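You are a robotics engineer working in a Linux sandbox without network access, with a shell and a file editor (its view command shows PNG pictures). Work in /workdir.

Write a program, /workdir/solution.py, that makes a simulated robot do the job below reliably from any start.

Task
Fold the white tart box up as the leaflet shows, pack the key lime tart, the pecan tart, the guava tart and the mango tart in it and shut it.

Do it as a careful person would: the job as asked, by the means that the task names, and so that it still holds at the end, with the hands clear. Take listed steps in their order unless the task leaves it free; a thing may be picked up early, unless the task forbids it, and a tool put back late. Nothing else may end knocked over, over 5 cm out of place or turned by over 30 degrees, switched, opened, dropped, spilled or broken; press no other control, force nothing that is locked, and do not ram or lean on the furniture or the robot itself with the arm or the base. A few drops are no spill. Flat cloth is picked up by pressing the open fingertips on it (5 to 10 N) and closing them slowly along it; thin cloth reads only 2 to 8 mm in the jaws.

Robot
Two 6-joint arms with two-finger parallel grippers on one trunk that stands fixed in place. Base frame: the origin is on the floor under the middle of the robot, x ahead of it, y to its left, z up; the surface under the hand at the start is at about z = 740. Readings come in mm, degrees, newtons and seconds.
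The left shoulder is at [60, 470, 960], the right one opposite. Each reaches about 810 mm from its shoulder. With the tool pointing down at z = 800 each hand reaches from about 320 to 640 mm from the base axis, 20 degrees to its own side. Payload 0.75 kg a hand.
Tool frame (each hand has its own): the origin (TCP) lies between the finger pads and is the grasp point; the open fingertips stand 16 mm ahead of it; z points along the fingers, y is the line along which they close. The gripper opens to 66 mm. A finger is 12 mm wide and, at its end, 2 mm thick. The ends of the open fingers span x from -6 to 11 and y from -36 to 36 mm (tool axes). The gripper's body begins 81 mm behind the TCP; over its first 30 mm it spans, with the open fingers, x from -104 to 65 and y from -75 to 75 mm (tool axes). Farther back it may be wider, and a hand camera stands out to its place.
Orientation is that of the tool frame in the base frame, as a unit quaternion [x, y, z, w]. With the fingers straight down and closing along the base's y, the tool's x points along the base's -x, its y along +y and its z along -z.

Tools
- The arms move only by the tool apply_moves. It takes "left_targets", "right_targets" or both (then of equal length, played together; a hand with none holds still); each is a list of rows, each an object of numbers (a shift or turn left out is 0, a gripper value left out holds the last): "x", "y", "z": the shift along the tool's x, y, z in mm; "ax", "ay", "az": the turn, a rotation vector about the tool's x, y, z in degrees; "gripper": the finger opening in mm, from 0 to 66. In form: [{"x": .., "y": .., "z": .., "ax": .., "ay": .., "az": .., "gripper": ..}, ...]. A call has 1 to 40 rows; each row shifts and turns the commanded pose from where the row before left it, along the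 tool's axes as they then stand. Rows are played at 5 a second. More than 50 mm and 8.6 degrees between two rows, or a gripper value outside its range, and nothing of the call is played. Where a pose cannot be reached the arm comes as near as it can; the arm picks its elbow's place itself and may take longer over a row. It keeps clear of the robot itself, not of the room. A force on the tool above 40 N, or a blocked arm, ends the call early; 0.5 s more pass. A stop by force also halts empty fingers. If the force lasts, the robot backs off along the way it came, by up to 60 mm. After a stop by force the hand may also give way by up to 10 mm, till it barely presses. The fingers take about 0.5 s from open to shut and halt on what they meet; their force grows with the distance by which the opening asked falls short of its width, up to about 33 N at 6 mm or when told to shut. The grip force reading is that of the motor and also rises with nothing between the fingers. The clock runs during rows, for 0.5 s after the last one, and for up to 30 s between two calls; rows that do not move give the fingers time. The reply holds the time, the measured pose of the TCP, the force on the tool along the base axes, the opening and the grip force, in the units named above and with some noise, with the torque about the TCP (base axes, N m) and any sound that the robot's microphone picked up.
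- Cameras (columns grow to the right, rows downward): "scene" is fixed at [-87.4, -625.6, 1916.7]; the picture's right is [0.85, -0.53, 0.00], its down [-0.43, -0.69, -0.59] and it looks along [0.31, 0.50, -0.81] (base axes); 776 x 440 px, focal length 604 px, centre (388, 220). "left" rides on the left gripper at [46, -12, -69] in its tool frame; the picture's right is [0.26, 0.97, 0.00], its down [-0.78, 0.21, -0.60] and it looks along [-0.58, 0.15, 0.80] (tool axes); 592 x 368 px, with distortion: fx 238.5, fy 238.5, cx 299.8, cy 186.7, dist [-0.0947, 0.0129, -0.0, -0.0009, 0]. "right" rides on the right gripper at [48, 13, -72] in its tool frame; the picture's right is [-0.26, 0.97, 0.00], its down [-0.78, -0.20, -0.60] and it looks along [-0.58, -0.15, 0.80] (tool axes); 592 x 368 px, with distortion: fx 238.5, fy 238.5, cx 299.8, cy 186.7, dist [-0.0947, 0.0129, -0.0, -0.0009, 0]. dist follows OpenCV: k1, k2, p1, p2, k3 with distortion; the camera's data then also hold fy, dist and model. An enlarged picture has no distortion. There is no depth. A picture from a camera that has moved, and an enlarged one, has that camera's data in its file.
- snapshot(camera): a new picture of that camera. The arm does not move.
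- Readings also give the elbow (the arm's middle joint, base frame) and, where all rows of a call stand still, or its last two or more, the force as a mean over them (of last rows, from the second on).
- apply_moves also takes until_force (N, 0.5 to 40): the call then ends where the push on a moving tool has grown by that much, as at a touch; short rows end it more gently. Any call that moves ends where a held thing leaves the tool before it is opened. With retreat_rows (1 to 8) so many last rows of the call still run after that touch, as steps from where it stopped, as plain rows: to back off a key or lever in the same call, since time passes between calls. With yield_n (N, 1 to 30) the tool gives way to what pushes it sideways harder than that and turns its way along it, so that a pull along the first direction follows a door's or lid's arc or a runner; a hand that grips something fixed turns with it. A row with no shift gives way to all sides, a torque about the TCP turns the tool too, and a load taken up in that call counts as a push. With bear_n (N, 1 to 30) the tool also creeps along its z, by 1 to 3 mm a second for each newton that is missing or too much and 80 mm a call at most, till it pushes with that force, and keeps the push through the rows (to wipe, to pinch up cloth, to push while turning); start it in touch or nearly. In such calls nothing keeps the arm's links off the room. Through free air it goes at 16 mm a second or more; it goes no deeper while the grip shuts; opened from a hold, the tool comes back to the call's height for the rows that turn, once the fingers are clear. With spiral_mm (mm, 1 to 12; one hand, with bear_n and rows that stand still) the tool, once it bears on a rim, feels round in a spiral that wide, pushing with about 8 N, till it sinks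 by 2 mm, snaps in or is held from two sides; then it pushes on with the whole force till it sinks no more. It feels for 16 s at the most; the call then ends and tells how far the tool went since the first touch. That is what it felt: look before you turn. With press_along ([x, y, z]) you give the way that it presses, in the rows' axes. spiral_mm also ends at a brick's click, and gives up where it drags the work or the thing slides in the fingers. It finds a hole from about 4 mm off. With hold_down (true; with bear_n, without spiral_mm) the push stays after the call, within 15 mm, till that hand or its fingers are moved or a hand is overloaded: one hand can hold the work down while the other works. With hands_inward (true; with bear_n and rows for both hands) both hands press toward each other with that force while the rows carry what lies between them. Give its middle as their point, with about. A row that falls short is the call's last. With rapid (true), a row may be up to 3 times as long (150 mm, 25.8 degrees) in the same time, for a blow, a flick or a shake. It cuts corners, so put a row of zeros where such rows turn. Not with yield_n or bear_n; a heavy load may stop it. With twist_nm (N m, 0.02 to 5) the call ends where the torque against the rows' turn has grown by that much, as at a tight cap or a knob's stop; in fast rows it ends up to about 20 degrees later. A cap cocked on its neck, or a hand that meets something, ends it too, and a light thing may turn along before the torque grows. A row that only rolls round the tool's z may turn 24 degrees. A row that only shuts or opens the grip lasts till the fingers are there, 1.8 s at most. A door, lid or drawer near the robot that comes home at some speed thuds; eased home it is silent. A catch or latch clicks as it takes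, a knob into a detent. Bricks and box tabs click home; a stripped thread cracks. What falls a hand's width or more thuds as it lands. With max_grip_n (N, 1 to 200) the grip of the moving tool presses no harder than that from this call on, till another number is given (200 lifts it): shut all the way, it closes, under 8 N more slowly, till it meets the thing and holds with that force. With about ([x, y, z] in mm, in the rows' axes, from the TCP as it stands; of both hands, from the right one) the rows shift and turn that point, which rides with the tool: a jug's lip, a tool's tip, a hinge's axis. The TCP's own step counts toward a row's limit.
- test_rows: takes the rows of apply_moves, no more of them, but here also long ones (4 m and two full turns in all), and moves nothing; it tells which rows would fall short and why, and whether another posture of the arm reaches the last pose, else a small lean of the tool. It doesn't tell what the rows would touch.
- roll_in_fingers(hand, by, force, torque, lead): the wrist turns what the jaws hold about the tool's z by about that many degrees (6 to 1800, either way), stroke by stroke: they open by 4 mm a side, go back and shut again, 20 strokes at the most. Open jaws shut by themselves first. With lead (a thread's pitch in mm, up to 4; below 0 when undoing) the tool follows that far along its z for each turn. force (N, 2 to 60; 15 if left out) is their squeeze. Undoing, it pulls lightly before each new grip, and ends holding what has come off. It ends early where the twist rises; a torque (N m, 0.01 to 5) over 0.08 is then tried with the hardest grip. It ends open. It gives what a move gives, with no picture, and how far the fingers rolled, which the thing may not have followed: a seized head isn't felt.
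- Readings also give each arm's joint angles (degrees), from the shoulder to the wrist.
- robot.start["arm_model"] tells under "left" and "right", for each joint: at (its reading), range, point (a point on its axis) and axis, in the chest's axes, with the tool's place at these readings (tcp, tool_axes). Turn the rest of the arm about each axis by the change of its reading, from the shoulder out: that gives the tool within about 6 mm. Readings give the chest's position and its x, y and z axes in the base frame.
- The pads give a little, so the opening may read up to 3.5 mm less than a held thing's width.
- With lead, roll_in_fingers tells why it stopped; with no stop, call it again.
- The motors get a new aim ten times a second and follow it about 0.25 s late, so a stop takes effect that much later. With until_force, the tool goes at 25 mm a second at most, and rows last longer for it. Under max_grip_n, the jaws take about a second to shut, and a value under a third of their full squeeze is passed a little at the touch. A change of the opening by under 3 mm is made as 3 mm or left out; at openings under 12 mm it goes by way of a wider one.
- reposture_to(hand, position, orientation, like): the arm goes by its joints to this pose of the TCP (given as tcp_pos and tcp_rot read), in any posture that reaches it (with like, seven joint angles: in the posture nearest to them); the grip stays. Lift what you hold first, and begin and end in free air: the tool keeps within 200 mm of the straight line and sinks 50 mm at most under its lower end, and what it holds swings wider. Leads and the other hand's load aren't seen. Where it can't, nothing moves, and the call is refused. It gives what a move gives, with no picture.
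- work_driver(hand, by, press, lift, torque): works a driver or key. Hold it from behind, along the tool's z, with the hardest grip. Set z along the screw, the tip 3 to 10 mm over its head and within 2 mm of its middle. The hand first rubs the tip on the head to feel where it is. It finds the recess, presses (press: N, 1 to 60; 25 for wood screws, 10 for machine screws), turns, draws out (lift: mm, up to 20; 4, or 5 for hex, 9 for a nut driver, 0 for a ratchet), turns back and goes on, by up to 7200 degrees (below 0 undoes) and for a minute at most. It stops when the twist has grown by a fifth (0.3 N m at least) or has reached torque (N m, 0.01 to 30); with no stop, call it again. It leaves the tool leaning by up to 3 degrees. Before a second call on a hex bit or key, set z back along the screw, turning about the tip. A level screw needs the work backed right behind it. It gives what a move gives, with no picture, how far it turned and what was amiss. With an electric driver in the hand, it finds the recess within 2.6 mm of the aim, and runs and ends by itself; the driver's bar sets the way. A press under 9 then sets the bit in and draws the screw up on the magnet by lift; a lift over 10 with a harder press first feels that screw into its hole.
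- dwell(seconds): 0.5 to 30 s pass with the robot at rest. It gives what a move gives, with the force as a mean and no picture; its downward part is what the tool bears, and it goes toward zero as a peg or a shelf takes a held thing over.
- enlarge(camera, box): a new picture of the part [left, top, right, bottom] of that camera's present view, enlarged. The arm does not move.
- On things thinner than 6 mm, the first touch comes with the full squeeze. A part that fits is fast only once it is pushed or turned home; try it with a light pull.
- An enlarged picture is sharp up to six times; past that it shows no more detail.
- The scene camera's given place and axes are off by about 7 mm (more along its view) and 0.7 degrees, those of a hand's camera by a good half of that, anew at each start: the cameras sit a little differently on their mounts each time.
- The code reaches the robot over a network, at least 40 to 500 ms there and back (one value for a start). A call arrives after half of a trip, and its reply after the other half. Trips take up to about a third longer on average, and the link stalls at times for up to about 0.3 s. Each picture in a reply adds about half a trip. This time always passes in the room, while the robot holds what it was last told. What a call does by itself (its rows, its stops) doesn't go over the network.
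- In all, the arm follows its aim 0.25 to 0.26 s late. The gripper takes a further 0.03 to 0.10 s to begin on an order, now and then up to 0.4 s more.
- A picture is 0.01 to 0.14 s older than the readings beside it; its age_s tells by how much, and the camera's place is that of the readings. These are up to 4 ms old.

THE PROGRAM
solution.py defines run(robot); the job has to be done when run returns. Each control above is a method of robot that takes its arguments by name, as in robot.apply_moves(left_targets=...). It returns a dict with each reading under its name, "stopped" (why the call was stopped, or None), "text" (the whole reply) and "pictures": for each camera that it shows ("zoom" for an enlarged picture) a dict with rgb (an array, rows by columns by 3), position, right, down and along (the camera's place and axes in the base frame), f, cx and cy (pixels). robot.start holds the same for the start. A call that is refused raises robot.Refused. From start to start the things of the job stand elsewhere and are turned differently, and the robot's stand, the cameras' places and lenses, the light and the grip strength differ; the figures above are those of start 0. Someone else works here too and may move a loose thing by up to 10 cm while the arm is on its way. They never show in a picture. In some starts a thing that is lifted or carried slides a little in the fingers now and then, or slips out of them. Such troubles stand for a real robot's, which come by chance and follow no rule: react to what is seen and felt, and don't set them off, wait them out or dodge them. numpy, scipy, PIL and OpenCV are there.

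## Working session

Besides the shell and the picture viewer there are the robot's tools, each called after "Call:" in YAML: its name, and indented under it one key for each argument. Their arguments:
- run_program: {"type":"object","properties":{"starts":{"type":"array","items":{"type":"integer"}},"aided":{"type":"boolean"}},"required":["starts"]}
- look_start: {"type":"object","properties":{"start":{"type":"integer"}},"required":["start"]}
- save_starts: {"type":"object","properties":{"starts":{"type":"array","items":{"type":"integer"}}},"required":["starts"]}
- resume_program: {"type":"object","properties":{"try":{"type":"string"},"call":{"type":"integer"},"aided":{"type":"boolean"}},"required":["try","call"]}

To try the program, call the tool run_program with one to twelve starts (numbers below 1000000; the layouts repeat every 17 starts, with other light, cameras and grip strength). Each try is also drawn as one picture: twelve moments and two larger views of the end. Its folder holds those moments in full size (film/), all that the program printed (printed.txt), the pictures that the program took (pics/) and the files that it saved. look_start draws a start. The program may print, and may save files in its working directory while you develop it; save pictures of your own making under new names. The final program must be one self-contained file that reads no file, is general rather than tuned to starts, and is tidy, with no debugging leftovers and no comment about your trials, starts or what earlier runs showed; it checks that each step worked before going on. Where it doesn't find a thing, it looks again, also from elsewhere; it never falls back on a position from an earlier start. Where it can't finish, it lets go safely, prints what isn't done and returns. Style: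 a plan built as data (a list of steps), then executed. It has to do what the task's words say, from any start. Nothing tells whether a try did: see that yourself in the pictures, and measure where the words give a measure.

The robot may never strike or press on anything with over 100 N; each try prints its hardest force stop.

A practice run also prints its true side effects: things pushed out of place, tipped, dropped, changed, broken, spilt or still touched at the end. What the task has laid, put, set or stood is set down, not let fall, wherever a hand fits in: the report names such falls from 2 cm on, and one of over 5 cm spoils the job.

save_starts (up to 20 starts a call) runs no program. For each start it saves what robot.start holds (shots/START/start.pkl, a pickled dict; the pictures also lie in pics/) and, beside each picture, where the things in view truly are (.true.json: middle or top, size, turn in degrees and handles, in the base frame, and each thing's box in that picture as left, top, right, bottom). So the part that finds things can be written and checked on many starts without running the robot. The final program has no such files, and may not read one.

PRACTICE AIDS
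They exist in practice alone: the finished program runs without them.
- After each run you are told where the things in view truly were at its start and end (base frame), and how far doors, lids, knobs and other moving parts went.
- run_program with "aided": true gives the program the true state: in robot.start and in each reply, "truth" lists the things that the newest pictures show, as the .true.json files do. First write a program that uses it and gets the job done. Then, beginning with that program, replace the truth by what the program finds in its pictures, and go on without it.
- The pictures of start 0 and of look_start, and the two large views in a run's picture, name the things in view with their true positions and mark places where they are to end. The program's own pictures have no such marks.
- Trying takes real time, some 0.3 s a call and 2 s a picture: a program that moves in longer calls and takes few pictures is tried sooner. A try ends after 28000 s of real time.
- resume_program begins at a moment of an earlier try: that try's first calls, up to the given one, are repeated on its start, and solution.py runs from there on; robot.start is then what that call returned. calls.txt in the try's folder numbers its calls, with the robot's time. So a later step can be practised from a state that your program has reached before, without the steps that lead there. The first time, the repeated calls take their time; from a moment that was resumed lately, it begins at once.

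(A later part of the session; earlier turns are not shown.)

```bash
cd /workdir; ls runs/091_start320 runs/091_start320/film; ls runs | tail -15; tail -40 runs/091_start320/log.txt | cut -c1-260; cat dev/check.py
```

```text
runs/091_start320:
calls.txt
film
film.png
log.txt
pics
printed.txt
solution.py
states.pkl
view0001.pkl
view0002.pkl
view0005.pkl
view0007.pkl
view0009.pkl
view0011.pkl
view0014.pkl
view0017.pkl
view0019.pkl
view0021.pkl
view0023.pkl
view0025.pkl
view0027.pkl
view0029.pkl
view0032.pkl
view0034.pkl
view0044.pkl
view0047.pkl
view0055.pkl
view0056.pkl
view0059.pkl
view0067.pkl
view0068.pkl
view0071.pkl
view0073.pkl
view0075.pkl
view0077.pkl
view0079.pkl
view0082.pkl
view0084.pkl
view0086.pkl
view0088.pkl
view0090.pkl
view0093.pkl
view0097.pkl
view0108.pkl
view0109.pkl
view0112.pkl
view0122.pkl
view0123.pkl
view0126.pkl
view0130.pkl
view0141.pkl
view0142.pkl
view0145.pkl
view0156.pkl
view0157.pkl
view0160.pkl
view0161.pkl
view0163.pkl
view0167.pkl
view0178.pkl
view0179.pkl
view0182.pkl
view0191.pkl
view0192.pkl
view0195.pkl
view0196.pkl
view0199.pkl
view0203.pkl
view0214.pkl
view0215.pkl
view0218.pkl
view0219.pkl
view0221.pkl
view0225.pkl
view0236.pkl
view0237.pkl
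view0240.pkl
view0249.pkl
view0250.pkl
view0253.pkl
view0254.pkl
view0257.pkl
view0261.pkl
view0272.pkl
view0273.pkl
view0276.pkl
view0286.pkl
view0287.pkl
view0289.pkl
view0293.pkl
view0305.pkl
view0306.pkl
view0308.pkl
view0322.pkl
view0323.pkl
view0326.pkl
view0334.pkl
view0335.pkl
view0339.pkl
view0353.pkl
view0354.pkl
view0356.pkl
view0361.pkl
view0372.pkl
view0373.pkl
view0376.pkl
view0387.pkl
view0388.pkl
view0391.pkl
view0395.pkl
view0406.pkl
view0407.pkl
view0409.pkl
view0413.pkl
view0425.pkl
view0426.pkl
view0429.pkl
view0440.pkl
view0441.pkl
view0444.pkl
view0448.pkl
view0460.pkl
view0461.pkl
view0463.pkl
view0467.pkl
view0478.pkl
view0479.pkl
view0482.pkl
view0484.pkl
view0486.pkl
view0490.pkl
view0497.pkl
view0499.pkl
view0501.pkl
view0504.pkl
view0508.pkl
view0515.pkl
view0517.pkl
view0519.pkl
view0521.pkl
view0525.pkl
view0532.pkl
view0534.pkl
view0536.pkl
view0538.pkl
view0542.pkl
view0549.pkl
view0552.pkl
view0571.pkl
view0572.pkl
view0575.pkl
view0577.pkl
view0583.pkl
view0584.pkl
view0586.pkl
view0597.pkl

runs/091_start320/film:
00_0s.png
01_37s.png
02_90s.png
03_144s.png
04_217s.png
05_314s.png
06_436s.png
07_601s.png
08_785s.png
09_969s.png
10_1136s.png
11_1271s.png
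086_start7002
087_start7002
088_start7002
089_start7002
090_start7002
091_start1001
091_start317
091_start320
091_start321
091_start322
091_start326
091_start328
091_start330
091_start331
091_start7002
#562 t=1190    go L [ 4.5 85.3 41. ] e=[ 1.5  0.3 -1. ] w=0.0 | back=90 lid=66 flap=60 x=356 y=20 yaw=-10
#563 t=1194    go L [ 4.4 82.8 41.1] e=[ 1.4 -2.2 -0.9] w=0.0 R [  3.6 -52.5  71.4] e=[0.6 3.2 5.7] w=35.4 | back=87 lid=82 flap=93 x=356 y=20 yaw=-11
#564 t=1196    go L [ 4.2 83.7 40.1] e=[ 1.2 -1.3 -1.9] w=0.0 R [  4.1 -77.   69.6] e=[1.1 2.6 1.9] w=65.9 | back=87 lid=85 flap=92 x=354 y=10 yaw=-10
#565 t=1197    go R [  3.9 -78.7  59.2] e=[0.9 1.6 2.6] w=65.9 | back=87 lid=90 flap=90 x=354 y=10 yaw=-10
#567 t=1203    go L [  3.2 129.8  47.6] e=[ 0.2 -0.2 -2.4] w=0.0 R [  3.7 -79.9  96. ] e=[0.7 0.4 1.4] w=65.9 | back=88 lid=90 flap=89 x=354 y=10 yaw=-10
#568 t=1206    go L [  3.6 298.5 110.8] e=[ 0.6 -1.5  0.8] w=0.0 R [  -0.6 -152.4  171. ] e=[-0.6 -2.4  1. ] w=65.9 | lid=90 flap=89 x=354 y=10 yaw=-10
#569 t=1208    go R [ 37.8 -88.2 172.9] e=[-0.6 -0.3 -2.8] w=65.9 | lid=90 flap=89 x=354 y=10 yaw=-10
#570 t=1214    go L [ -5.9 115.3 302.2] e=[1.4 0.  0.1] w=65.9 | lid=90 flap=89 x=354 y=10 yaw=-10
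#572 t=1214   fit(44) 0.85/289 x=350.3 y=8.3 yaw=-10.3 lid=87.5 ['150/0.81'] err inner=+3.4 lid=-2.7 side+=+2.9 x=-4.2 y=-1.6 yaw=-0.1 5.4s
#572 t=1214   -> ok 
#572 t=1214 STEP 29 put the tin back
#573 t=1224    go L [-86.5 362.  301.9] e=[-0.4 -0.2  1.9] w=65.9 | x=354 y=10 yaw=-10
#574 t=1226    go R [  61.5 -241.5  133.3] e=[ 2.3  1.9 -0.9] w=65.9 | x=354 y=10 yaw=-10
#575 t=1226   refine tin right 0.95/52 [ 362.  -201.7   -0.3] moved [ 1.5 -1.4  0.2] ([365.0, -200.0], -90.0)
#576 t=1231    go R [  -0.5 -105.    77.5] e=[-0.5  0.4  1. ] w=65.9 | x=354 y=10 yaw=-10
#577 t=1231   refine box right 0.92/102 [350.6  10.  -10.1] moved [0.3 1.8 0.1] err inner=+3.4 lid=-2.7 side+=+2.9 x=-3.9 y=+0.2 yaw=-0.0
#578 t=1232    go R [  0.8 -98.4  21.6] e=[0.8 1.  0.1] w=65.9 | x=354 y=10 yaw=-10
#579 t=1238    go R [ 0.  62.9 23. ] e=[ 0.   0.3 -0.5] w=65.9 | x=384 y=169 yaw=-11
#580 t=1239    go R [-0.2 41.4 82.9] e=[-0.2 -1.2  1.4] w=65.9 | x=384 y=169 yaw=-11
#581 t=1241    go R [ 17.6 -67.7 202.1] e=[ 1.3 -0.8 -2.1] w=65.9 | x=384 y=169 yaw=-11
#582 t=1243    go L [  0.5 139.7 300.3] e=[-0.5 -0.2 -1.2] w=65.9 | x=384 y=169 yaw=-11
#584 t=1243   fit(44) 0.96/234 x=379.8 y=166.3 yaw=-10.8 [] err inner=+3.3 side+=+2.7 x=-4.0 y=-2.2 yaw=-0.3 0.5s
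#585 t=1249    go R [  69.5 -443.4   76. ] e=[-0.6  3.5  1. ] w=25.9 | ear-+=90 x=384 y=169 yaw=-11
#586 t=1249   refine tin right 1.00/30 [ 360.1 -201.2   -0.4] moved [-1.9  0.5 -0. ] ([365.0, -200.0], -90.0)
#587 t=1250    go R [  66.6 -447.9   28.6] e=[-1.5 -1.2  0.6] w=25.9 | ear-+=90 x=384 y=169 yaw=-11
#588 t=1251    go R [  66.5 -447.2   26.7] e=[-1.6 -0.5 -1.3] w=25.9 | ear-+=90 x=384 y=169 yaw=-11
#589 t=1252    go R [  68.9 -444.2   28.7] e=[0.8 2.5 0.7] w=25.9 | ear-+=90 x=384 y=169 yaw=-11
#590 t=1254    go R [  66.3 -447.3    1.6] e=[-1.8 -0.5 -2.4] w=25.9 | ear-+=90 x=384 y=169 yaw=-11
#591 t=1256    go R [  66.  -446.5    1.7] e=[-2.   0.2 -2.3] w=2.7 | ear-+=90 x=384 y=169 yaw=-11
#592 t=1262    go R [   3.2 -285.9    2. ] e=[ 0.1 -2.8 -2. ] w=2.7 | x=384 y=169 yaw=-11
#593 t=1263    go R [   3.2 -283.8    2.9] e=[ 0.1 -0.8 -1.1] w=21.6 | x=384 y=169 yaw=-11
#594 t=1264    go R [   2.6 -281.9   68.6] e=[-0.5  1.2 -1.4] w=25.7 | x=384 y=169 yaw=-11
#595 t=1266    go L [-88.6 201.7 300.5] e=[0.5 1.2 0.5] w=65.9 | x=384 y=169 yaw=-11
#596 t=1268    go R [  22.  -251.5  131.1] e=[ 1.1 -0.8  0. ] w=65.6 | x=384 y=169 yaw=-11
#597 t=1268   refine tin right 0.95/58 [361.1 -39.  -21.8] moved [-2.5  0.   2.8] ([365.0, -38.0], -112.0)
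#597 t=1268   -> ok 
#597 t=1268 STEP 30 take the hands away
#598 t=1271    go R [  54.5 -545.2  299.4] e=[ 0.6  0.8 -0.6] w=65.6 | ear-+=90 x=384 y=169 yaw=-11
#598 t=1271   -> ok 
#598 t=1271 END 31
# python3 dev/check.py 080 : last look into the box and the end, for each run
import sys,glob,cv2,numpy as np,json,os
tiles=[]
for run in sorted(sum((glob.glob(f'/workdir/runs/{a}*') for a in sys.argv[1:]),[])):
    pics=sorted(glob.glob(run+'/pics/*_right.png'))
    def score(f):
        im=cv2.imread(f).astype(int); b,g,r=im[...,0],im[...,1],im[...,2]
        return ((g-b>50)&(r-g>25)).sum()
    def above(f):
        p=json.load(open(f[:-3]+'json'))['position']; return 940<p[2]<1010 and -90<p[1]<40
    f=next(f for f in pics[::-1] if above(f) and score(f)>500)
    a=cv2.resize(cv2.imread(f)[:300,90:500],(273,200))
    e=cv2.resize(cv2.imread(run+'/film.png')[400:590,960:1280],(320,200))
    t=np.hstack([a,e]); cv2.putText(t,run[-3:]+' '+os.path.basename(f)[:3],(3,14),0,.5,(0,255,255),2); tiles.append(t)
tiles+=[tiles[0]*0]*(-len(tiles)%3)
cv2.imwrite('/tmp/a.png',np.vstack([np.hstack(tiles[i:i+3]) for i in range(0,len(tiles),3)]))
```

View /workdir/runs/091_start320/film.png

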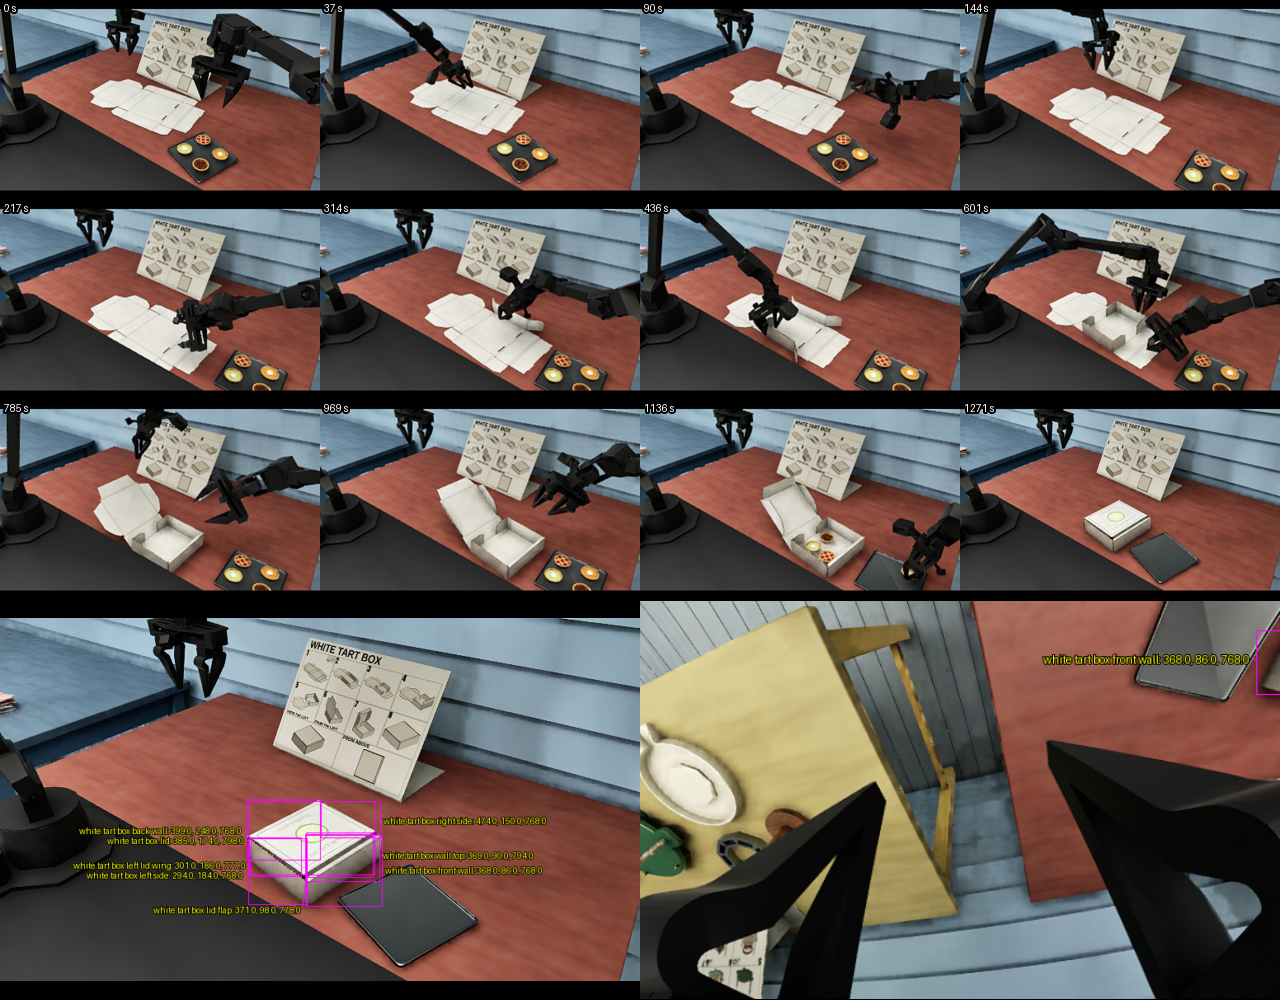

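```bash
cd /workdir; for r in runs/091_*; do echo $r; grep -A12 "STEP 28" $r/log.txt | grep -v "STEP\|refine" | tail -6 | cut -c1-220; grep -B1 "STEP 29" $r/log.txt | head -1;  grep -B3 "STEP 29" $r/log.txt | head -2 | cut -c1-200; done
```

```text
runs/091_start1001
#585 t=1262    go L [  4.6 202.7  65.3] e=[1.6 0.1 0.3] w=0.0 | inner=85 x=350 y=20 yaw=-10
#586 t=1268    go L [  5.3  -4.2 100.1] e=[2.3 1.3 1.3] w=0.0 | inner=85 back=90 lid=62 x=351 y=20 yaw=-10
#588 t=1276    go R [  3.4 -70.8 133.9] e=[ 0.4 -1.7 -0.8] w=49.7 | inner=85 back=90 lid=62 x=351 y=20 yaw=-10
#589 t=1278    go R [  3.4 -60.3 107.3] e=[ 0.4 -0.1 -0.3] w=44.7 | inner=85 back=88 lid=69 flap=62 x=351 y=20 yaw=-10
#590 t=1280    go L [  5.1 100.5  44.2] e=[2.1 0.5 2.2] w=0.0 | inner=85 back=88 lid=69 flap=62 x=351 y=20 yaw=-10
#591 t=1281    go L [ 2.9 85.  41.1] e=[-0.1  0.  -0.9] w=0.0 | inner=85 back=88 lid=69 flap=62 x=351 y=20 yaw=-10
#601 t=1305   -> ok 
#599 t=1305    go L [ -7.4 116.1 302. ] e=[-0.3  0.2 -0.5] w=65.7 | inner=85 lid=92 flap=88 x=350 y=13 yaw=-10
#601 t=1305   fit(44) 0.59/160 x=356.2 y=29.1 yaw=-10.0 lid=74.5 ['147/0.99'] err front=-4.7 rim=-3.0 inner=+4.3 lid=-17.7 x=+6.5 y=+16.3 yaw=+0.0 5.7s
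runs/091_start317
#539 t=1354    go L [  4.4 201.5  66.8] e=[ 1.4 -0.3  0.5] w=0.0 | inner=85 x=346 y=19 yaw=-10
#540 t=1360    go L [ 5.5 -3.8 99. ] e=[2.5 1.7 0.2] w=0.0 | inner=85 back=90 lid=62 x=346 y=19 yaw=-10
#542 t=1368    go R [  3.3 -70.7 134.3] e=[ 0.3 -1.7 -0.5] w=50.5 | inner=85 back=90 lid=62 x=346 y=18 yaw=-10
#543 t=1371    go R [  4.2 -60.3 106.8] e=[ 1.2 -0.1 -0.9] w=44.5 | inner=85 back=88 lid=68 flap=61 x=346 y=19 yaw=-10
#544 t=1373    go L [  4.1 100.1  42.6] e=[1.1 0.1 0.6] w=0.0 | inner=85 back=89 lid=69 flap=61 x=346 y=19 yaw=-10
#545 t=1375    go L [ 4.3 85.1 42.3] e=[1.3 0.1 0.3] w=0.0 | inner=85 back=89 lid=69 flap=61 x=346 y=19 yaw=-10
#555 t=1402   -> ok 
#553 t=1402    go L [ -7.1 115.4 301.4] e=[ 0.8  0.5 -0.9] w=65.8 | inner=85 lid=92 flap=87 x=346 y=17 yaw=-10
#555 t=1402   fit(44) 0.90/241 x=349.4 y=14.5 yaw=-10.2 lid=84.1 ['128/0.86'] err inner=+4.6 lid=-8.4 flap=+2.8 x=+2.9 y=-2.3 yaw=-0.1 5.6s
runs/091_start320
#556 t=1170    go L [  3.5 205.3  57.9] e=[ 0.5 -0.4 -0.5] w=0.0 | x=356 y=22 yaw=-10
#557 t=1176    go L [ 5.8 -2.3 98.6] e=[ 2.8  3.2 -0.2] w=0.0 | back=90 lid=62 x=356 y=22 yaw=-10
#559 t=1184    go R [  2.5 -69.6 132.3] e=[-0.5 -0.5 -2.4] w=50.0 | back=90 lid=62 x=356 y=20 yaw=-10
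#560 t=1186    go R [  3.4 -60.3 109.1] e=[ 0.4 -0.1  1.5] w=44.8 | back=90 lid=66 flap=60 x=356 y=20 yaw=-10
#561 t=1188    go L [  3.6 101.9  42.8] e=[0.6 1.9 0.8] w=0.0 | back=90 lid=66 flap=60 x=356 y=20 yaw=-10
#562 t=1190    go L [ 4.5 85.3 41. ] e=[ 1.5  0.3 -1. ] w=0.0 | back=90 lid=66 flap=60 x=356 y=20 yaw=-10
#572 t=1214   -> ok 
#570 t=1214    go L [ -5.9 115.3 302.2] e=[1.4 0.  0.1] w=65.9 | lid=90 flap=89 x=354 y=10 yaw=-10
#572 t=1214   fit(44) 0.85/289 x=350.3 y=8.3 yaw=-10.3 lid=87.5 ['150/0.81'] err inner=+3.4 lid=-2.7 side+=+2.9 x=-4.2 y=-1.6 yaw=-0.1 5.4s
runs/091_start321
#558 t=1202    go L [  1.3 205.8  60.5] e=[-1.7  1.2 -0.1] w=0.0 | x=346 y=17 yaw=-10
#559 t=1208    go L [ 4.  -3.2 99.2] e=[1.  2.3 0.4] w=0.0 | inner=85 back=90 lid=62 x=347 y=17 yaw=-10
#561 t=1216    go R [  2.6 -69.9 133.6] e=[-0.4 -0.8 -1.2] w=49.7 | inner=85 back=90 lid=62 x=346 y=17 yaw=-11
#562 t=1218    go R [  2.8 -59.8 108.3] e=[-0.2  0.4  0.7] w=44.6 | inner=85 back=88 lid=69 flap=63 x=346 y=17 yaw=-11
#563 t=1220    go L [ 4.3 97.9 42.7] e=[ 1.3 -2.1  0.7] w=0.0 | inner=85 back=88 lid=69 flap=63 x=346 y=17 yaw=-11
#564 t=1222    go L [ 3.  84.9 40.5] e=[-0.  -0.1 -1.5] w=0.0 | inner=85 back=88 lid=69 flap=63 x=346 y=17 yaw=-11
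#574 t=1246   -> ok 
#572 t=1246    go L [ -7.1 115.9 300.3] e=[ 1.5  0.2 -1.8] w=66.1 | inner=85 lid=92 flap=88 x=346 y=14 yaw=-10
#574 t=1246   fit(44) 0.84/203 x=349.5 y=15.0 yaw=-10.4 lid=84.1 ['122/0.80'] err front=-2.6 inner=+4.5 lid=-8.0 side+=+2.8 x=+3.0 y=+0.9 yaw=-0.1 5.6s
runs/091_start322
#548 t=1195    go L [  3.7 204.1  58.7] e=[ 0.7 -0.8 -1.4] w=0.0 | inner=85 x=346 y=23 yaw=-10
#549 t=1202    go L [  4.3  -4.8 101.2] e=[1.3 0.7 2.4] w=0.0 | inner=85 back=90 lid=61 x=346 y=23 yaw=-10
#551 t=1209    go R [  4.4 -73.1 132.4] e=[ 1.4 -4.  -2.3] w=50.5 | inner=85 back=90 lid=62 x=346 y=22 yaw=-10
#552 t=1211    go R [  3.4 -56.7 107.2] e=[ 0.4  3.4 -0.5] w=45.5 | inner=85 back=86 lid=71 flap=63 x=347 y=23 yaw=-10
#553 t=1214    go L [ 4.3 99.2 43.9] e=[ 1.3 -0.8  1.9] w=0.0 | inner=85 back=86 lid=71 flap=63 x=347 y=23 yaw=-10
#554 t=1215    go L [ 2.3 85.6 42.2] e=[-0.7  0.6  0.2] w=0.0 | inner=85 back=86 lid=71 flap=63 x=347 y=23 yaw=-10
#564 t=1239   -> ok 
#562 t=1239    go L [ -6.3 114.2 302.5] e=[ 1.8 -1.   0.2] w=66.0 | inner=85 lid=92 flap=87 x=346 y=19 yaw=-10
#564 t=1239   fit(44) 0.86/203 x=350.6 y=15.5 yaw=-10.3 lid=84.0 ['121/0.82'] err front=-3.4 rim=-3.2 inner=+4.8 lid=-8.3 flap=+2.6 side+=+3.3 ear+-=-2.6 x=+4.5 y=-3.5 yaw=-0.6 5.4s
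runs/091_start326
#486 t=1196    go L [  3.6 204.2  62.2] e=[0.6 0.3 0.2] w=0.0 | inner=85 x=350 y=15 yaw=-9
#487 t=1202    go L [ 4.5 -4.1 99.2] e=[1.5 1.4 0.4] w=0.0 | inner=85 back=90 lid=62 x=349 y=15 yaw=-9
#489 t=1210    go R [  3.  -71.1 133.2] e=[-0.  -2.  -1.6] w=50.1 | inner=85 back=90 lid=62 x=350 y=15 yaw=-9
#490 t=1213    go R [  4.2 -59.5 108. ] e=[1.2 0.7 0.4] w=45.3 | inner=85 back=88 lid=69 flap=61 x=350 y=16 yaw=-10
#491 t=1216    go L [  3.4 100.2  42.8] e=[0.4 0.2 0.8] w=0.0 | inner=85 back=88 lid=70 flap=61 ear-+=90 x=350 y=16 yaw=-10
#492 t=1217    go L [ 3.5 85.1 41.2] e=[ 0.5  0.1 -0.8] w=0.0 | inner=85 back=88 lid=70 flap=61 ear-+=90 x=350 y=16 yaw=-10
#502 t=1242   -> ok 
#500 t=1242    go L [  4.7 140.  300.3] e=[-0.   0.3 -1.1] w=66.0 | inner=85 lid=92 flap=87 x=349 y=10 yaw=-9
#502 t=1242   fit(44) 0.98/236 x=349.6 y=13.5 yaw=-8.4 lid=90.2 ['136/0.99'] err rim=-3.5 inner=+4.6 flap=+2.6 x=+0.8 y=+3.2 yaw=+0.9 5.5s
runs/091_start328
#521 t=1221    go L [  3.6 204.9  61. ] e=[ 0.6  0.7 -0.6] w=0.0 | inner=85 x=351 y=24 yaw=-9
#522 t=1228    go L [ 4.9 -2.9 99. ] e=[1.9 2.7 0.2] w=0.0 | rim=94 inner=85 back=90 lid=62 x=351 y=25 yaw=-9
#524 t=1235    go R [  3.5 -70.7 133.5] e=[ 0.5 -1.6 -1.3] w=50.0 | rim=94 inner=85 back=90 lid=62 x=350 y=22 yaw=-9
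#525 t=1237    go R [  4.2 -59.6 107.5] e=[ 1.2  0.6 -0.2] w=45.0 | rim=94 inner=85 back=86 lid=70 flap=64 x=351 y=23 yaw=-9
#526 t=1240    go L [  4.5 100.8  42.2] e=[1.5 0.8 0.2] w=0.0 | rim=94 inner=85 back=86 lid=70 flap=64 x=351 y=23 yaw=-9
#527 t=1241    go L [ 3.3 85.2 42.4] e=[0.3 0.2 0.4] w=0.0 | rim=94 inner=85 back=86 lid=70 flap=64 x=351 y=23 yaw=-9
#537 t=1266   -> ok 
#535 t=1266    go L [ -4.6 114.8 301.4] e=[ 0.9 -0.6 -1.2] w=66.0 | rim=94 inner=85 lid=93 flap=87 x=350 y=20 yaw=-9
#537 t=1266   fit(44) 0.92/207 x=348.3 y=21.2 yaw=-9.2 lid=83.8 ['130/0.92'] err front=-5.1 rim=-3.6 inner=+4.5 lid=-8.8 flap=+2.9 side+=+3.2 x=-1.8 y=+1.0 yaw=-0.2 5.2s
runs/091_start330
#562 t=1256    go L [ 3.2 81.6 42.7] e=[ 0.2 -3.4  0.7] w=0.0 R [  0.5 -51.1  68.5] e=[-2.5  4.6  2.9] w=35.2 | inner=85 lid=92 x=346 y=1 yaw=-10
#563 t=1258    go L [ 3.8 82.  42. ] e=[ 0.8 -3.   0. ] w=0.0 R [  3.  -78.5  67.2] e=[ 0.   1.2 -0.6] w=66.0 | inner=85 lid=92 x=346 y=1 yaw=-10
#564 t=1259    go R [  2.7 -80.   55.3] e=[-0.3  0.3 -1.3] w=66.0 | inner=85 lid=92 x=346 y=1 yaw=-10
#566 t=1266    go L [  2.7 129.1  49.5] e=[-0.3 -0.9 -0.5] w=0.0 R [  3.2 -78.8  95.7] e=[0.2 1.4 1.2] w=66.0 | inner=85 lid=93 x=346 y=1 yaw=-10
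#567 t=1268    go L [  3.4 299.6 110.3] e=[ 0.4 -0.4  0.3] w=0.0 R [  -2.3 -151.5  169.8] e=[-2.3 -1.5 -0.2] w=66.0 | inner=85 lid=93 x=346 y=1 yaw=-10
#568 t=1271    go R [ 37.5 -88.  173.6] e=[ 0.2  0.4 -2.1] w=66.0 | inner=85 lid=93 side+=90 x=346 y=1 yaw=-10
#571 t=1275   -> ok 
#569 t=1275    go L [ -6.6 114.5 300.7] e=[ 0.1 -0.3 -1.6] w=65.5 | inner=85 lid=93 side+=90 x=346 y=1 yaw=-10
#571 t=1275   fit(44) 0.90/224 x=347.0 y=2.9 yaw=-10.3 lid=84.8 ['139/0.92'] err rim=-2.6 inner=+4.2 lid=-8.0 flap=+3.1 side+=+4.6 x=+0.9 y=+1.9 yaw=-0.6 5.5s
runs/091_start331
#512 t=1287    go L [  4.2 206.1  59.2] e=[ 1.2  1.1 -0.6] w=0.0 | x=349 y=13 yaw=-11
#513 t=1294    go L [ 5.  -3.  98.2] e=[ 2.   2.5 -0.6] w=0.0 | inner=85 back=90 lid=62 x=348 y=13 yaw=-11
#515 t=1302    go R [  4.1 -71.7 134. ] e=[ 1.1 -2.6 -0.7] w=49.8 | inner=85 back=90 lid=63 x=348 y=12 yaw=-11
#516 t=1304    go R [  3.8 -58.8 109.1] e=[0.8 1.4 1.4] w=44.8 | inner=85 back=88 lid=69 flap=60 x=348 y=13 yaw=-11
#517 t=1307    go L [  3.3 101.5  43.1] e=[0.3 1.5 1.1] w=0.0 | inner=85 back=88 lid=70 flap=60 x=348 y=13 yaw=-11
#518 t=1308    go L [ 3.5 85.6 40.5] e=[ 0.5  0.6 -1.5] w=0.0 | inner=85 back=88 lid=70 flap=60 x=348 y=13 yaw=-11
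#528 t=1333   -> ok 
#526 t=1333    go L [  1. 139. 303.] e=[0.2 0.7 1.1] w=65.9 | inner=85 lid=92 flap=88 x=348 y=11 yaw=-11
#528 t=1333   fit(44) 0.98/243 x=348.9 y=12.7 yaw=-10.0 lid=90.3 ['138/0.99'] err rim=-3.0 inner=+4.5 side+=+3.2 x=+1.4 y=+1.9 yaw=+0.8 5.4s
runs/091_start7002
#564 t=1368    go L [  2.4 202.9  64.2] e=[-0.6 -0.8  1.8] w=0.0 | x=344 y=15 yaw=-11
#565 t=1375    go L [ 7.6 -3.8 99.3] e=[4.6 1.7 0.5] w=0.0 | back=90 lid=62 x=344 y=15 yaw=-11
#567 t=1382    go R [  5.3 -67.1 136.8] e=[2.3 2.  2.1] w=50.4 | back=90 lid=62 x=343 y=15 yaw=-11
#568 t=1385    go R [  2.4 -61.7 107.7] e=[-0.6 -1.6  0.1] w=45.4 | back=89 lid=68 flap=61 x=343 y=15 yaw=-11
#569 t=1388    go L [  2.6 100.5  43.3] e=[-0.4  0.5  1.3] w=0.0 | back=89 lid=68 flap=61 x=343 y=15 yaw=-11
#570 t=1389    go L [ 4.6 85.9 41. ] e=[ 1.6  0.9 -1. ] w=0.0 | back=89 lid=68 flap=61 x=343 y=15 yaw=-11
#580 t=1415   -> ok 
#578 t=1415    go L [ -9.7 114.9 299.2] e=[-0.9  0.3 -2.8] w=66.1 | lid=92 flap=88 x=343 y=11 yaw=-11
#580 t=1415   fit(44) 0.88/214 x=345.0 y=12.6 yaw=-11.4 lid=84.2 ['135/0.89'] err front=-2.7 inner=+3.6 back=+3.7 lid=-7.7 side+=+4.7 side-=-3.2 x=+2.2 y=+1.2 yaw=-0.4 5.4s
```

```bash
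cd /workdir; grep -A30 "STEP 28" runs/091_start1001/log.txt | cut -c1-240 | tail -20; for r in runs/091_*; do echo $r; grep -A14 "STEP 28" $r/log.txt | grep "go R" | grep "w=6[56]" | cut -c1-200; done; sed -n 250,431p src/a_kin.py
```

```text
#590 t=1280    go L [  5.1 100.5  44.2] e=[2.1 0.5 2.2] w=0.0 | inner=85 back=88 lid=69 flap=62 x=351 y=20 yaw=-10
#591 t=1281    go L [ 2.9 85.  41.1] e=[-0.1  0.  -0.9] w=0.0 | inner=85 back=88 lid=69 flap=62 x=351 y=20 yaw=-10
#592 t=1285    go L [ 3.5 84.1 40.7] e=[ 0.5 -0.9 -1.3] w=0.0 R [  3.9 -54.2  68.7] e=[0.9 1.5 3. ] w=36.0 | inner=85 back=88 lid=84 flap=94 x=351 y=20 yaw=-10
#593 t=1287    go L [ 3.1 83.  40.7] e=[ 0.1 -2.  -1.3] w=0.0 R [  3.8 -77.3  69.3] e=[0.8 2.3 1.6] w=66.0 | inner=85 back=87 lid=86 flap=92 x=349 y=13 yaw=-10
#594 t=1288    go R [  3.5 -79.   58. ] e=[0.5 1.3 1.4] w=66.0 | inner=85 back=88 lid=91 flap=88 x=349 y=13 yaw=-10
#596 t=1295    go L [  1.8 129.9  49.3] e=[-1.2 -0.1 -0.7] w=0.0 R [  3.6 -79.   95.1] e=[0.6 1.3 0.5] w=66.0 | inner=85 back=88 lid=92 flap=88 x=349 y=13 yaw=-10
#597 t=1297    go L [  2.6 298.7 109. ] e=[-0.4 -1.3 -1. ] w=0.0 R [   0.8 -150.2  169.9] e=[ 0.8 -0.2 -0.1] w=66.0 | inner=85 lid=92 flap=88 x=349 y=13 yaw=-10
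#598 t=1300    go R [ 37.  -89.1 173.9] e=[-0.9 -0.9 -1.9] w=66.0 | inner=85 lid=92 flap=88 x=350 y=13 yaw=-10
#599 t=1305    go L [ -7.4 116.1 302. ] e=[-0.3  0.2 -0.5] w=65.7 | inner=85 lid=92 flap=88 x=350 y=13 yaw=-10
#601 t=1305   fit(44) 0.59/160 x=356.2 y=29.1 yaw=-10.0 lid=74.5 ['147/0.99'] err front=-4.7 rim=-3.0 inner=+4.3 lid=-17.7 x=+6.5 y=+16.3 yaw=+0.0 5.7s
#601 t=1305   -> ok 
#601 t=1305 STEP 29 put the tin back
#602 t=1316    go L [-86.5 339.2 301.4] e=[ 0.5 -1.8  1.4] w=65.7 | front=90 inner=85 lid=92 x=350 y=13 yaw=-10
#603 t=1319    go R [ 190.5 -340.6  133.1] e=[-0.6  1.3  1.9] w=66.0 | front=90 inner=85 lid=92 x=350 y=13 yaw=-10
#604 t=1319   refine tin right 0.90/52 [ 486.1 -289.7    2.2] moved [2.4 0.5 0.3] ([482.0, -290.0], 92.0)
#605 t=1325    go R [   0.3 -105.    75.7] e=[ 0.3  0.4 -0.8] w=66.0 | front=90 inner=85 lid=92 x=350 y=13 yaw=-10
#606 t=1325   refine box right 0.45/50 [354.7  27.9 -10.4] moved [-1.6 -1.2 -0.4] err front=-4.7 rim=-3.0 inner=+4.3 lid=-17.7 x=+4.9 y=+15.1 yaw=-0.4
#607 t=1326    go R [  7.1 -87.   50.6] e=[ 7.1 12.4 29.1] w=65.5 | front=90 inner=85 lid=92 x=359 y=27 yaw=-10
#608 t=1328    go R [  0.3 -86.3  27.5] e=[0.3 1.1 4. ] w=66.0 | front=90 inner=85 lid=92 x=371 y=48 yaw=-11
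#609 t=1329    go R [  -2.4 -110.    72.4] e=[-2.4 -2.6 -9.1] w=66.0 | front=90 inner=85 lid=92 x=371 y=48 yaw=-11
runs/091_start1001
#579 t=1247    go R [  49.1 -397.1  300.8] e=[1.5 0.7 0.8] w=65.7 | x=350 y=20 yaw=-10
runs/091_start317
#533 t=1336    go R [  48.2 -393.3  300.4] e=[-0.4  0.6  0.4] w=65.8 | x=346 y=19 yaw=-10
runs/091_start320
#550 t=1155    go R [  51.2 -396.2  300. ] e=[0.9 0.7 0. ] w=65.9 | x=356 y=22 yaw=-10
runs/091_start321
#552 t=1187    go R [  52.2 -394.9  302.3] e=[ 0.5 -0.4  2.3] w=66.1 | x=347 y=17 yaw=-10
runs/091_start322
#542 t=1180    go R [  47.6 -394.7  299.8] e=[-0.9  1.5 -0.2] w=65.8 | x=346 y=23 yaw=-10
runs/091_start326
#480 t=1179    go R [  38.1 -396.9  300.5] e=[-0.3  0.4  0.5] w=66.0 | ear-+=89 x=349 y=15 yaw=-9
runs/091_start328
#515 t=1205    go R [  39.9 -403.4  300. ] e=[-1.1  0.9 -0. ] w=65.8 | x=351 y=25 yaw=-9
runs/091_start330
#533 t=1175    go R [  48.8 -398.6  300.2] e=[-0.2  0.2  0.2] w=66.0 | x=348 y=20 yaw=-10
#564 t=1259    go R [  2.7 -80.   55.3] e=[-0.3  0.3 -1.3] w=66.0 | inner=85 lid=92 x=346 y=1 yaw=-10
#568 t=1271    go R [ 37.5 -88.  173.6] e=[ 0.2  0.4 -2.1] w=66.0 | inner=85 lid=93 side+=90 x=346 y=1 yaw=-10
runs/091_start331
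#506 t=1269    go R [  49.4 -391.3  300.2] e=[-1.   0.4  0.2] w=65.5 | x=348 y=13 yaw=-11
runs/091_start7002
#558 t=1352    go R [  54.4 -392.2  301.4] e=[-3.2 -0.2  1.4] w=66.1 | ear-+=89 x=344 y=15 yaw=-11
        return tip + R @ (place + axes @ e[9:12] - TIP * Z), R @ turn(e[12:15]) @ axes

    def solve(self, aim, near=UNWOUND):
        offsets, (tilt, shift) = self.errors[:6], self.seat(self.errors)
        p = (aim.tip - TIP * aim.R[:, 2] - shift) @ tilt
        return inverse(self.side, p, tilt.T @ aim.R, near + offsets) - offsets

    def joints(self, aim, near=UNWOUND):
        q = self.solve(aim, near)
        if np.any(q < LIMITS[:, 0] + 2) or np.any(q > LIMITS[:, 1] - 2):
            raise Unreachable(f'a joint of the {self.side} arm would pass its limit')
        return q

    def spare_reach(self, aim):
        far = np.linalg.norm(aim.tip - (TIP + WRIST) * aim.R[:, 2] - self.shoulder - self.errors[6:9])
        return min(REACH - far, far - 150)

    def easy_poses(self, aims):
        """The joint angles of those aims that the arm takes with some way to spare."""
        poses = [self.solve(aim) for aim in aims if self.spare_reach(aim) > 10]
        return [q for q in poses if spare_turn(q) > 10]

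    def solids(self, q=None, width=None):
        q = self.q if q is None else q
        elbow, wrist = links(self.side, q)[3][2:4]
        forearm = solid(frame(wrist - elbow, np.cross(Z, wrist - elbow)), elbow, ((-32, -32, -30), (32, 32, FORE + 30)))
        return [hand_solid(self.side, *self.tip(q), self.width if width is None else width), forearm]

    def lead(self, q, way, push):
        p, R, axes, points = links(self.side, q)
        weight, centres = np.zeros(6), (points[1:3].mean(0), points[2:4].mean(0), points[3] + R[:, 2] * 80)
        for last, mass, centre in zip((2, 4, 6), (0.8, 0.9, 1.), centres):
            weight[:last] += (axes * np.cross(centre - points, -Z * mass * 9.81e-3)).sum(1)[:last]
        friction = self.friction + [0, 0.07 * (weight[1] - 7.3), 0, 0, 0, 0]
        load = np.cross(axes, p + TIP * R[:, 2] - points) @ push / 1000
        return SAG * weight + friction * way + np.degrees(load / STIFFNESS)

    def path(self, aims, step, spin):
        """Fills in one aim a row."""
        (tip, R), push, out = self.tip(), self.push, []
        for aim in aims:
            shift, v, more = aim.tip - tip, rotvec(R.T @ aim.R), aim.push - push
            count = max(1, int(np.ceil(max(np.linalg.norm([shift / step, v / spin, more / 4], axis=1)) - 1e-6)))
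            shares = np.arange(1, count + 1) / count
            out += [Aim(tip + shift * k, R @ turn(v * k), aim.grip, push + more * k) for k in shares]
            tip, R, push = aim.tip, aim.R, aim.push
        return out

    def rows(self, path):
        """The rows of a path, each with the state that it leaves the arm in."""
        q, way, (p, R), out = self.q, self.way, self.command, []
        for aim in path:
            new = self.joints(aim, q)
            q, way = new, np.clip(way + (new - q) / 0.06, -1, 1)
            p1, R1 = forward(self.side, q + self.lead(q, way, aim.push))
            row = dict(zip(('x', 'y', 'z', 'ax', 'ay', 'az'), map(float, np.r_[R.T @ (p1 - p), rotvec(R.T @ R1)])))
            if aim.grip is not None:
                row['gripper'] = float(aim.grip)
            p, R = p1, R1
            out.append((row, (q, way, aim.push, (p, R))))
        return out

    def learn(self):
        """After a move through free air, a Kalman step shares each joint's miss between command and friction."""
        H = np.column_stack([np.ones(6), -self.way])
        self.doubt[:, 0, 0] += (0.15 * FRICTION) ** 2
        spread = np.einsum('jab,jb->ja', self.doubt, H)
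        gain = spread * ((np.abs(self.way) > 0.99) / ((spread * H).sum(1) + (0.1 * FRICTION + 0.04) ** 2))[:, None]
        self.doubt -= gain[:, :, None] * spread[:, None]
        change = gain * np.clip(self.q_read - self.q, -1.5, 1.5)[:, None]
        self.friction = np.clip(self.friction + change[:, 1], 0.3 * FRICTION, 2 * FRICTION)
        self.command = forward(self.side, inverse(self.side, *self.command, self.q) + change[:, 0])

    def reset(self):
        """A stop makes the measured pose the commanded one, and the arm then hangs a little below that."""
        self.push = np.zeros(3)
        self.command = forward(self.side, self.q_read + self.lead(self.q_read, np.zeros(6), self.push))
        self.doubt[:, 0, 0] += (0.3 * FRICTION) ** 2

    def take_up(self):
        """Goes on from where the arm has got to, when that is not where it was sent."""
        self.q, self.push = self.q_read, np.zeros(3)
        self.command = forward(self.side, self.q + self.lead(self.q, self.way, self.push))
        self.doubt[:, 0, 0] += (0.3 * FRICTION) ** 2


class Rig:
    """Both arms and their cameras."""

    def __init__(self, robot):
        self.robot = robot
        self.arms = {side: Arm(side, robot.start) for side in SIDES}
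        self.clicks = 0

    def call(self, name, **arguments):
        try:
            reply = getattr(self.robot, name)(**arguments)
        except self.robot.Refused as refusal:
            for arm in self.arms.values():
                arm.take_up()
            raise Trouble(f'refused: {refusal}')
        if 'left_tcp_pos' in reply:
            for arm in self.arms.values():
                arm.read(reply)
        self.clicks += ' '.join(re.findall(r'heard:.*', reply.get('text') or '')).count('click')
        return reply

    def go(self, aims, step=25., spin=5., free=False, carrying=False, squeeze=None):
        """Plays a list of aims for one hand or for each of both. Fingers that lose touch count only when carrying."""
        options = {} if squeeze is None else {'max_grip_n': squeeze}
        for slower in 0.7 ** np.arange(6):
            paths = {side: self.arms[side].path(some, step * slower, spin * slower) for side, some in aims.items()}
            count = max(map(len, paths.values()))
            paths = {side: path + path[-1:] * (count - len(path)) for side, path in paths.items()}
            rows = {side: self.arms[side].rows(path) for side, path in paths.items()}
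            sizes = np.array([list(row.values())[:6] for some in rows.values() for row, _ in some]).reshape(-1, 2, 3)
            if np.all(np.linalg.norm(sizes, axis=2) < (49, 8.4)):
                break
        played, shortfall = 0, {side: np.zeros(2) for side in aims}
        while played < count:
            targets = {side + '_targets': [row for row, _ in some[played:played + 40]] for side, some in rows.items()}
            reply = self.call('apply_moves', **targets, **options)
            short = re.findall(r'(left|right) hand out of reach(.*)', reply['text'])
            last_row = re.search(r'row (\d+)', reply['stopped'] or ' '.join(line for _, line in short))
            played = min(played + (max(int(last_row.group(1)), 1) if last_row else 40), count)
            for side, some in rows.items():
                arm = self.arms[side]
                arm.q, arm.way, arm.push, arm.command = some[played - 1][1]
            if reply['stopped']:
                unplayed = {side: path[played - 1:] for side, path in paths.items()}
                return self.after_stop(reply['stopped'], unplayed, free, carrying)
            for side, line in short:
                misses = re.findall(r'short by ([\d.]+) mm and ([\d.]+)', line) or [(8, 0)]
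                shortfall[side] += np.array(misses, float).max(0)
                if np.any(shortfall[side] > (18, 8)):
                    self.arms[side].take_up()
                    raise Unreachable(f'the {side} hand fell short')
        for side in aims if free else ():
            if shortfall[side].any():
                self.arms[side].take_up()
            else:
                self.arms[side].learn()

    def after_stop(self, why, unplayed, free, carrying):
        """Goes on with the rest of a move if the fingers merely let go of the card; any other stop is trouble."""
        pressing = {side: [Aim(*arm.tip(), push=arm.push)] for side, arm in self.arms.items()
                    if side not in unplayed and arm.push.any()}
        for arm in self.arms.values():
            arm.reset()
        lost_touch = 'left the tool' in why
        if lost_touch and not carrying:
            if pressing:
                self.go(pressing)
            return self.go(unplayed, 45, 8, free)
        for arm in self.arms.values():
            arm.q = arm.q_read
        raise (Slipped if lost_touch else Trouble)(why)

    def stay(self, side, rows, grip=None, **options):
        arm = self.arms[side]
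        self.go({side: [Aim(*arm.tip(), grip, arm.push)] * rows}, **options)

    def settle(self, side, aim, within=1.2, **options):
        """Goes to an aim through free air and makes up for what the arm falls short of it."""
        arm = self.arms[side]
        self.go({side: [aim]}, free=True, **options)
        for _ in range(2):
            if np.linalg.norm(arm.tip(arm.q_read)[0] - aim.tip) > within:
                arm.q = arm.q_read
                self.go({side: [aim] * 2}, free=True, **options)

    def other(self, side):
        return self.arms[SIDES[side == 'left']]

    def view(self, camera, in_the_way=()):
        picture, in_the_way = self.call('snapshot', camera=camera)['pictures'][camera], [PLATE, *in_the_way]
        if camera not in SIDES:
            return View(picture, (np.array(picture['position']), camera_axes(picture)), in_the_way)
        arm, other = self.arms[camera], self.other(camera)
        R = camera_axes(picture) @ arm.mount[1].T
        q = arm.finer(arm.q_read, picture['position'] - R @ arm.mount[0], R)
        return View(picture, arm.camera(q), in_the_way + arm.solids(q)[:1] + other.solids(other.q_read), camera, q)
```

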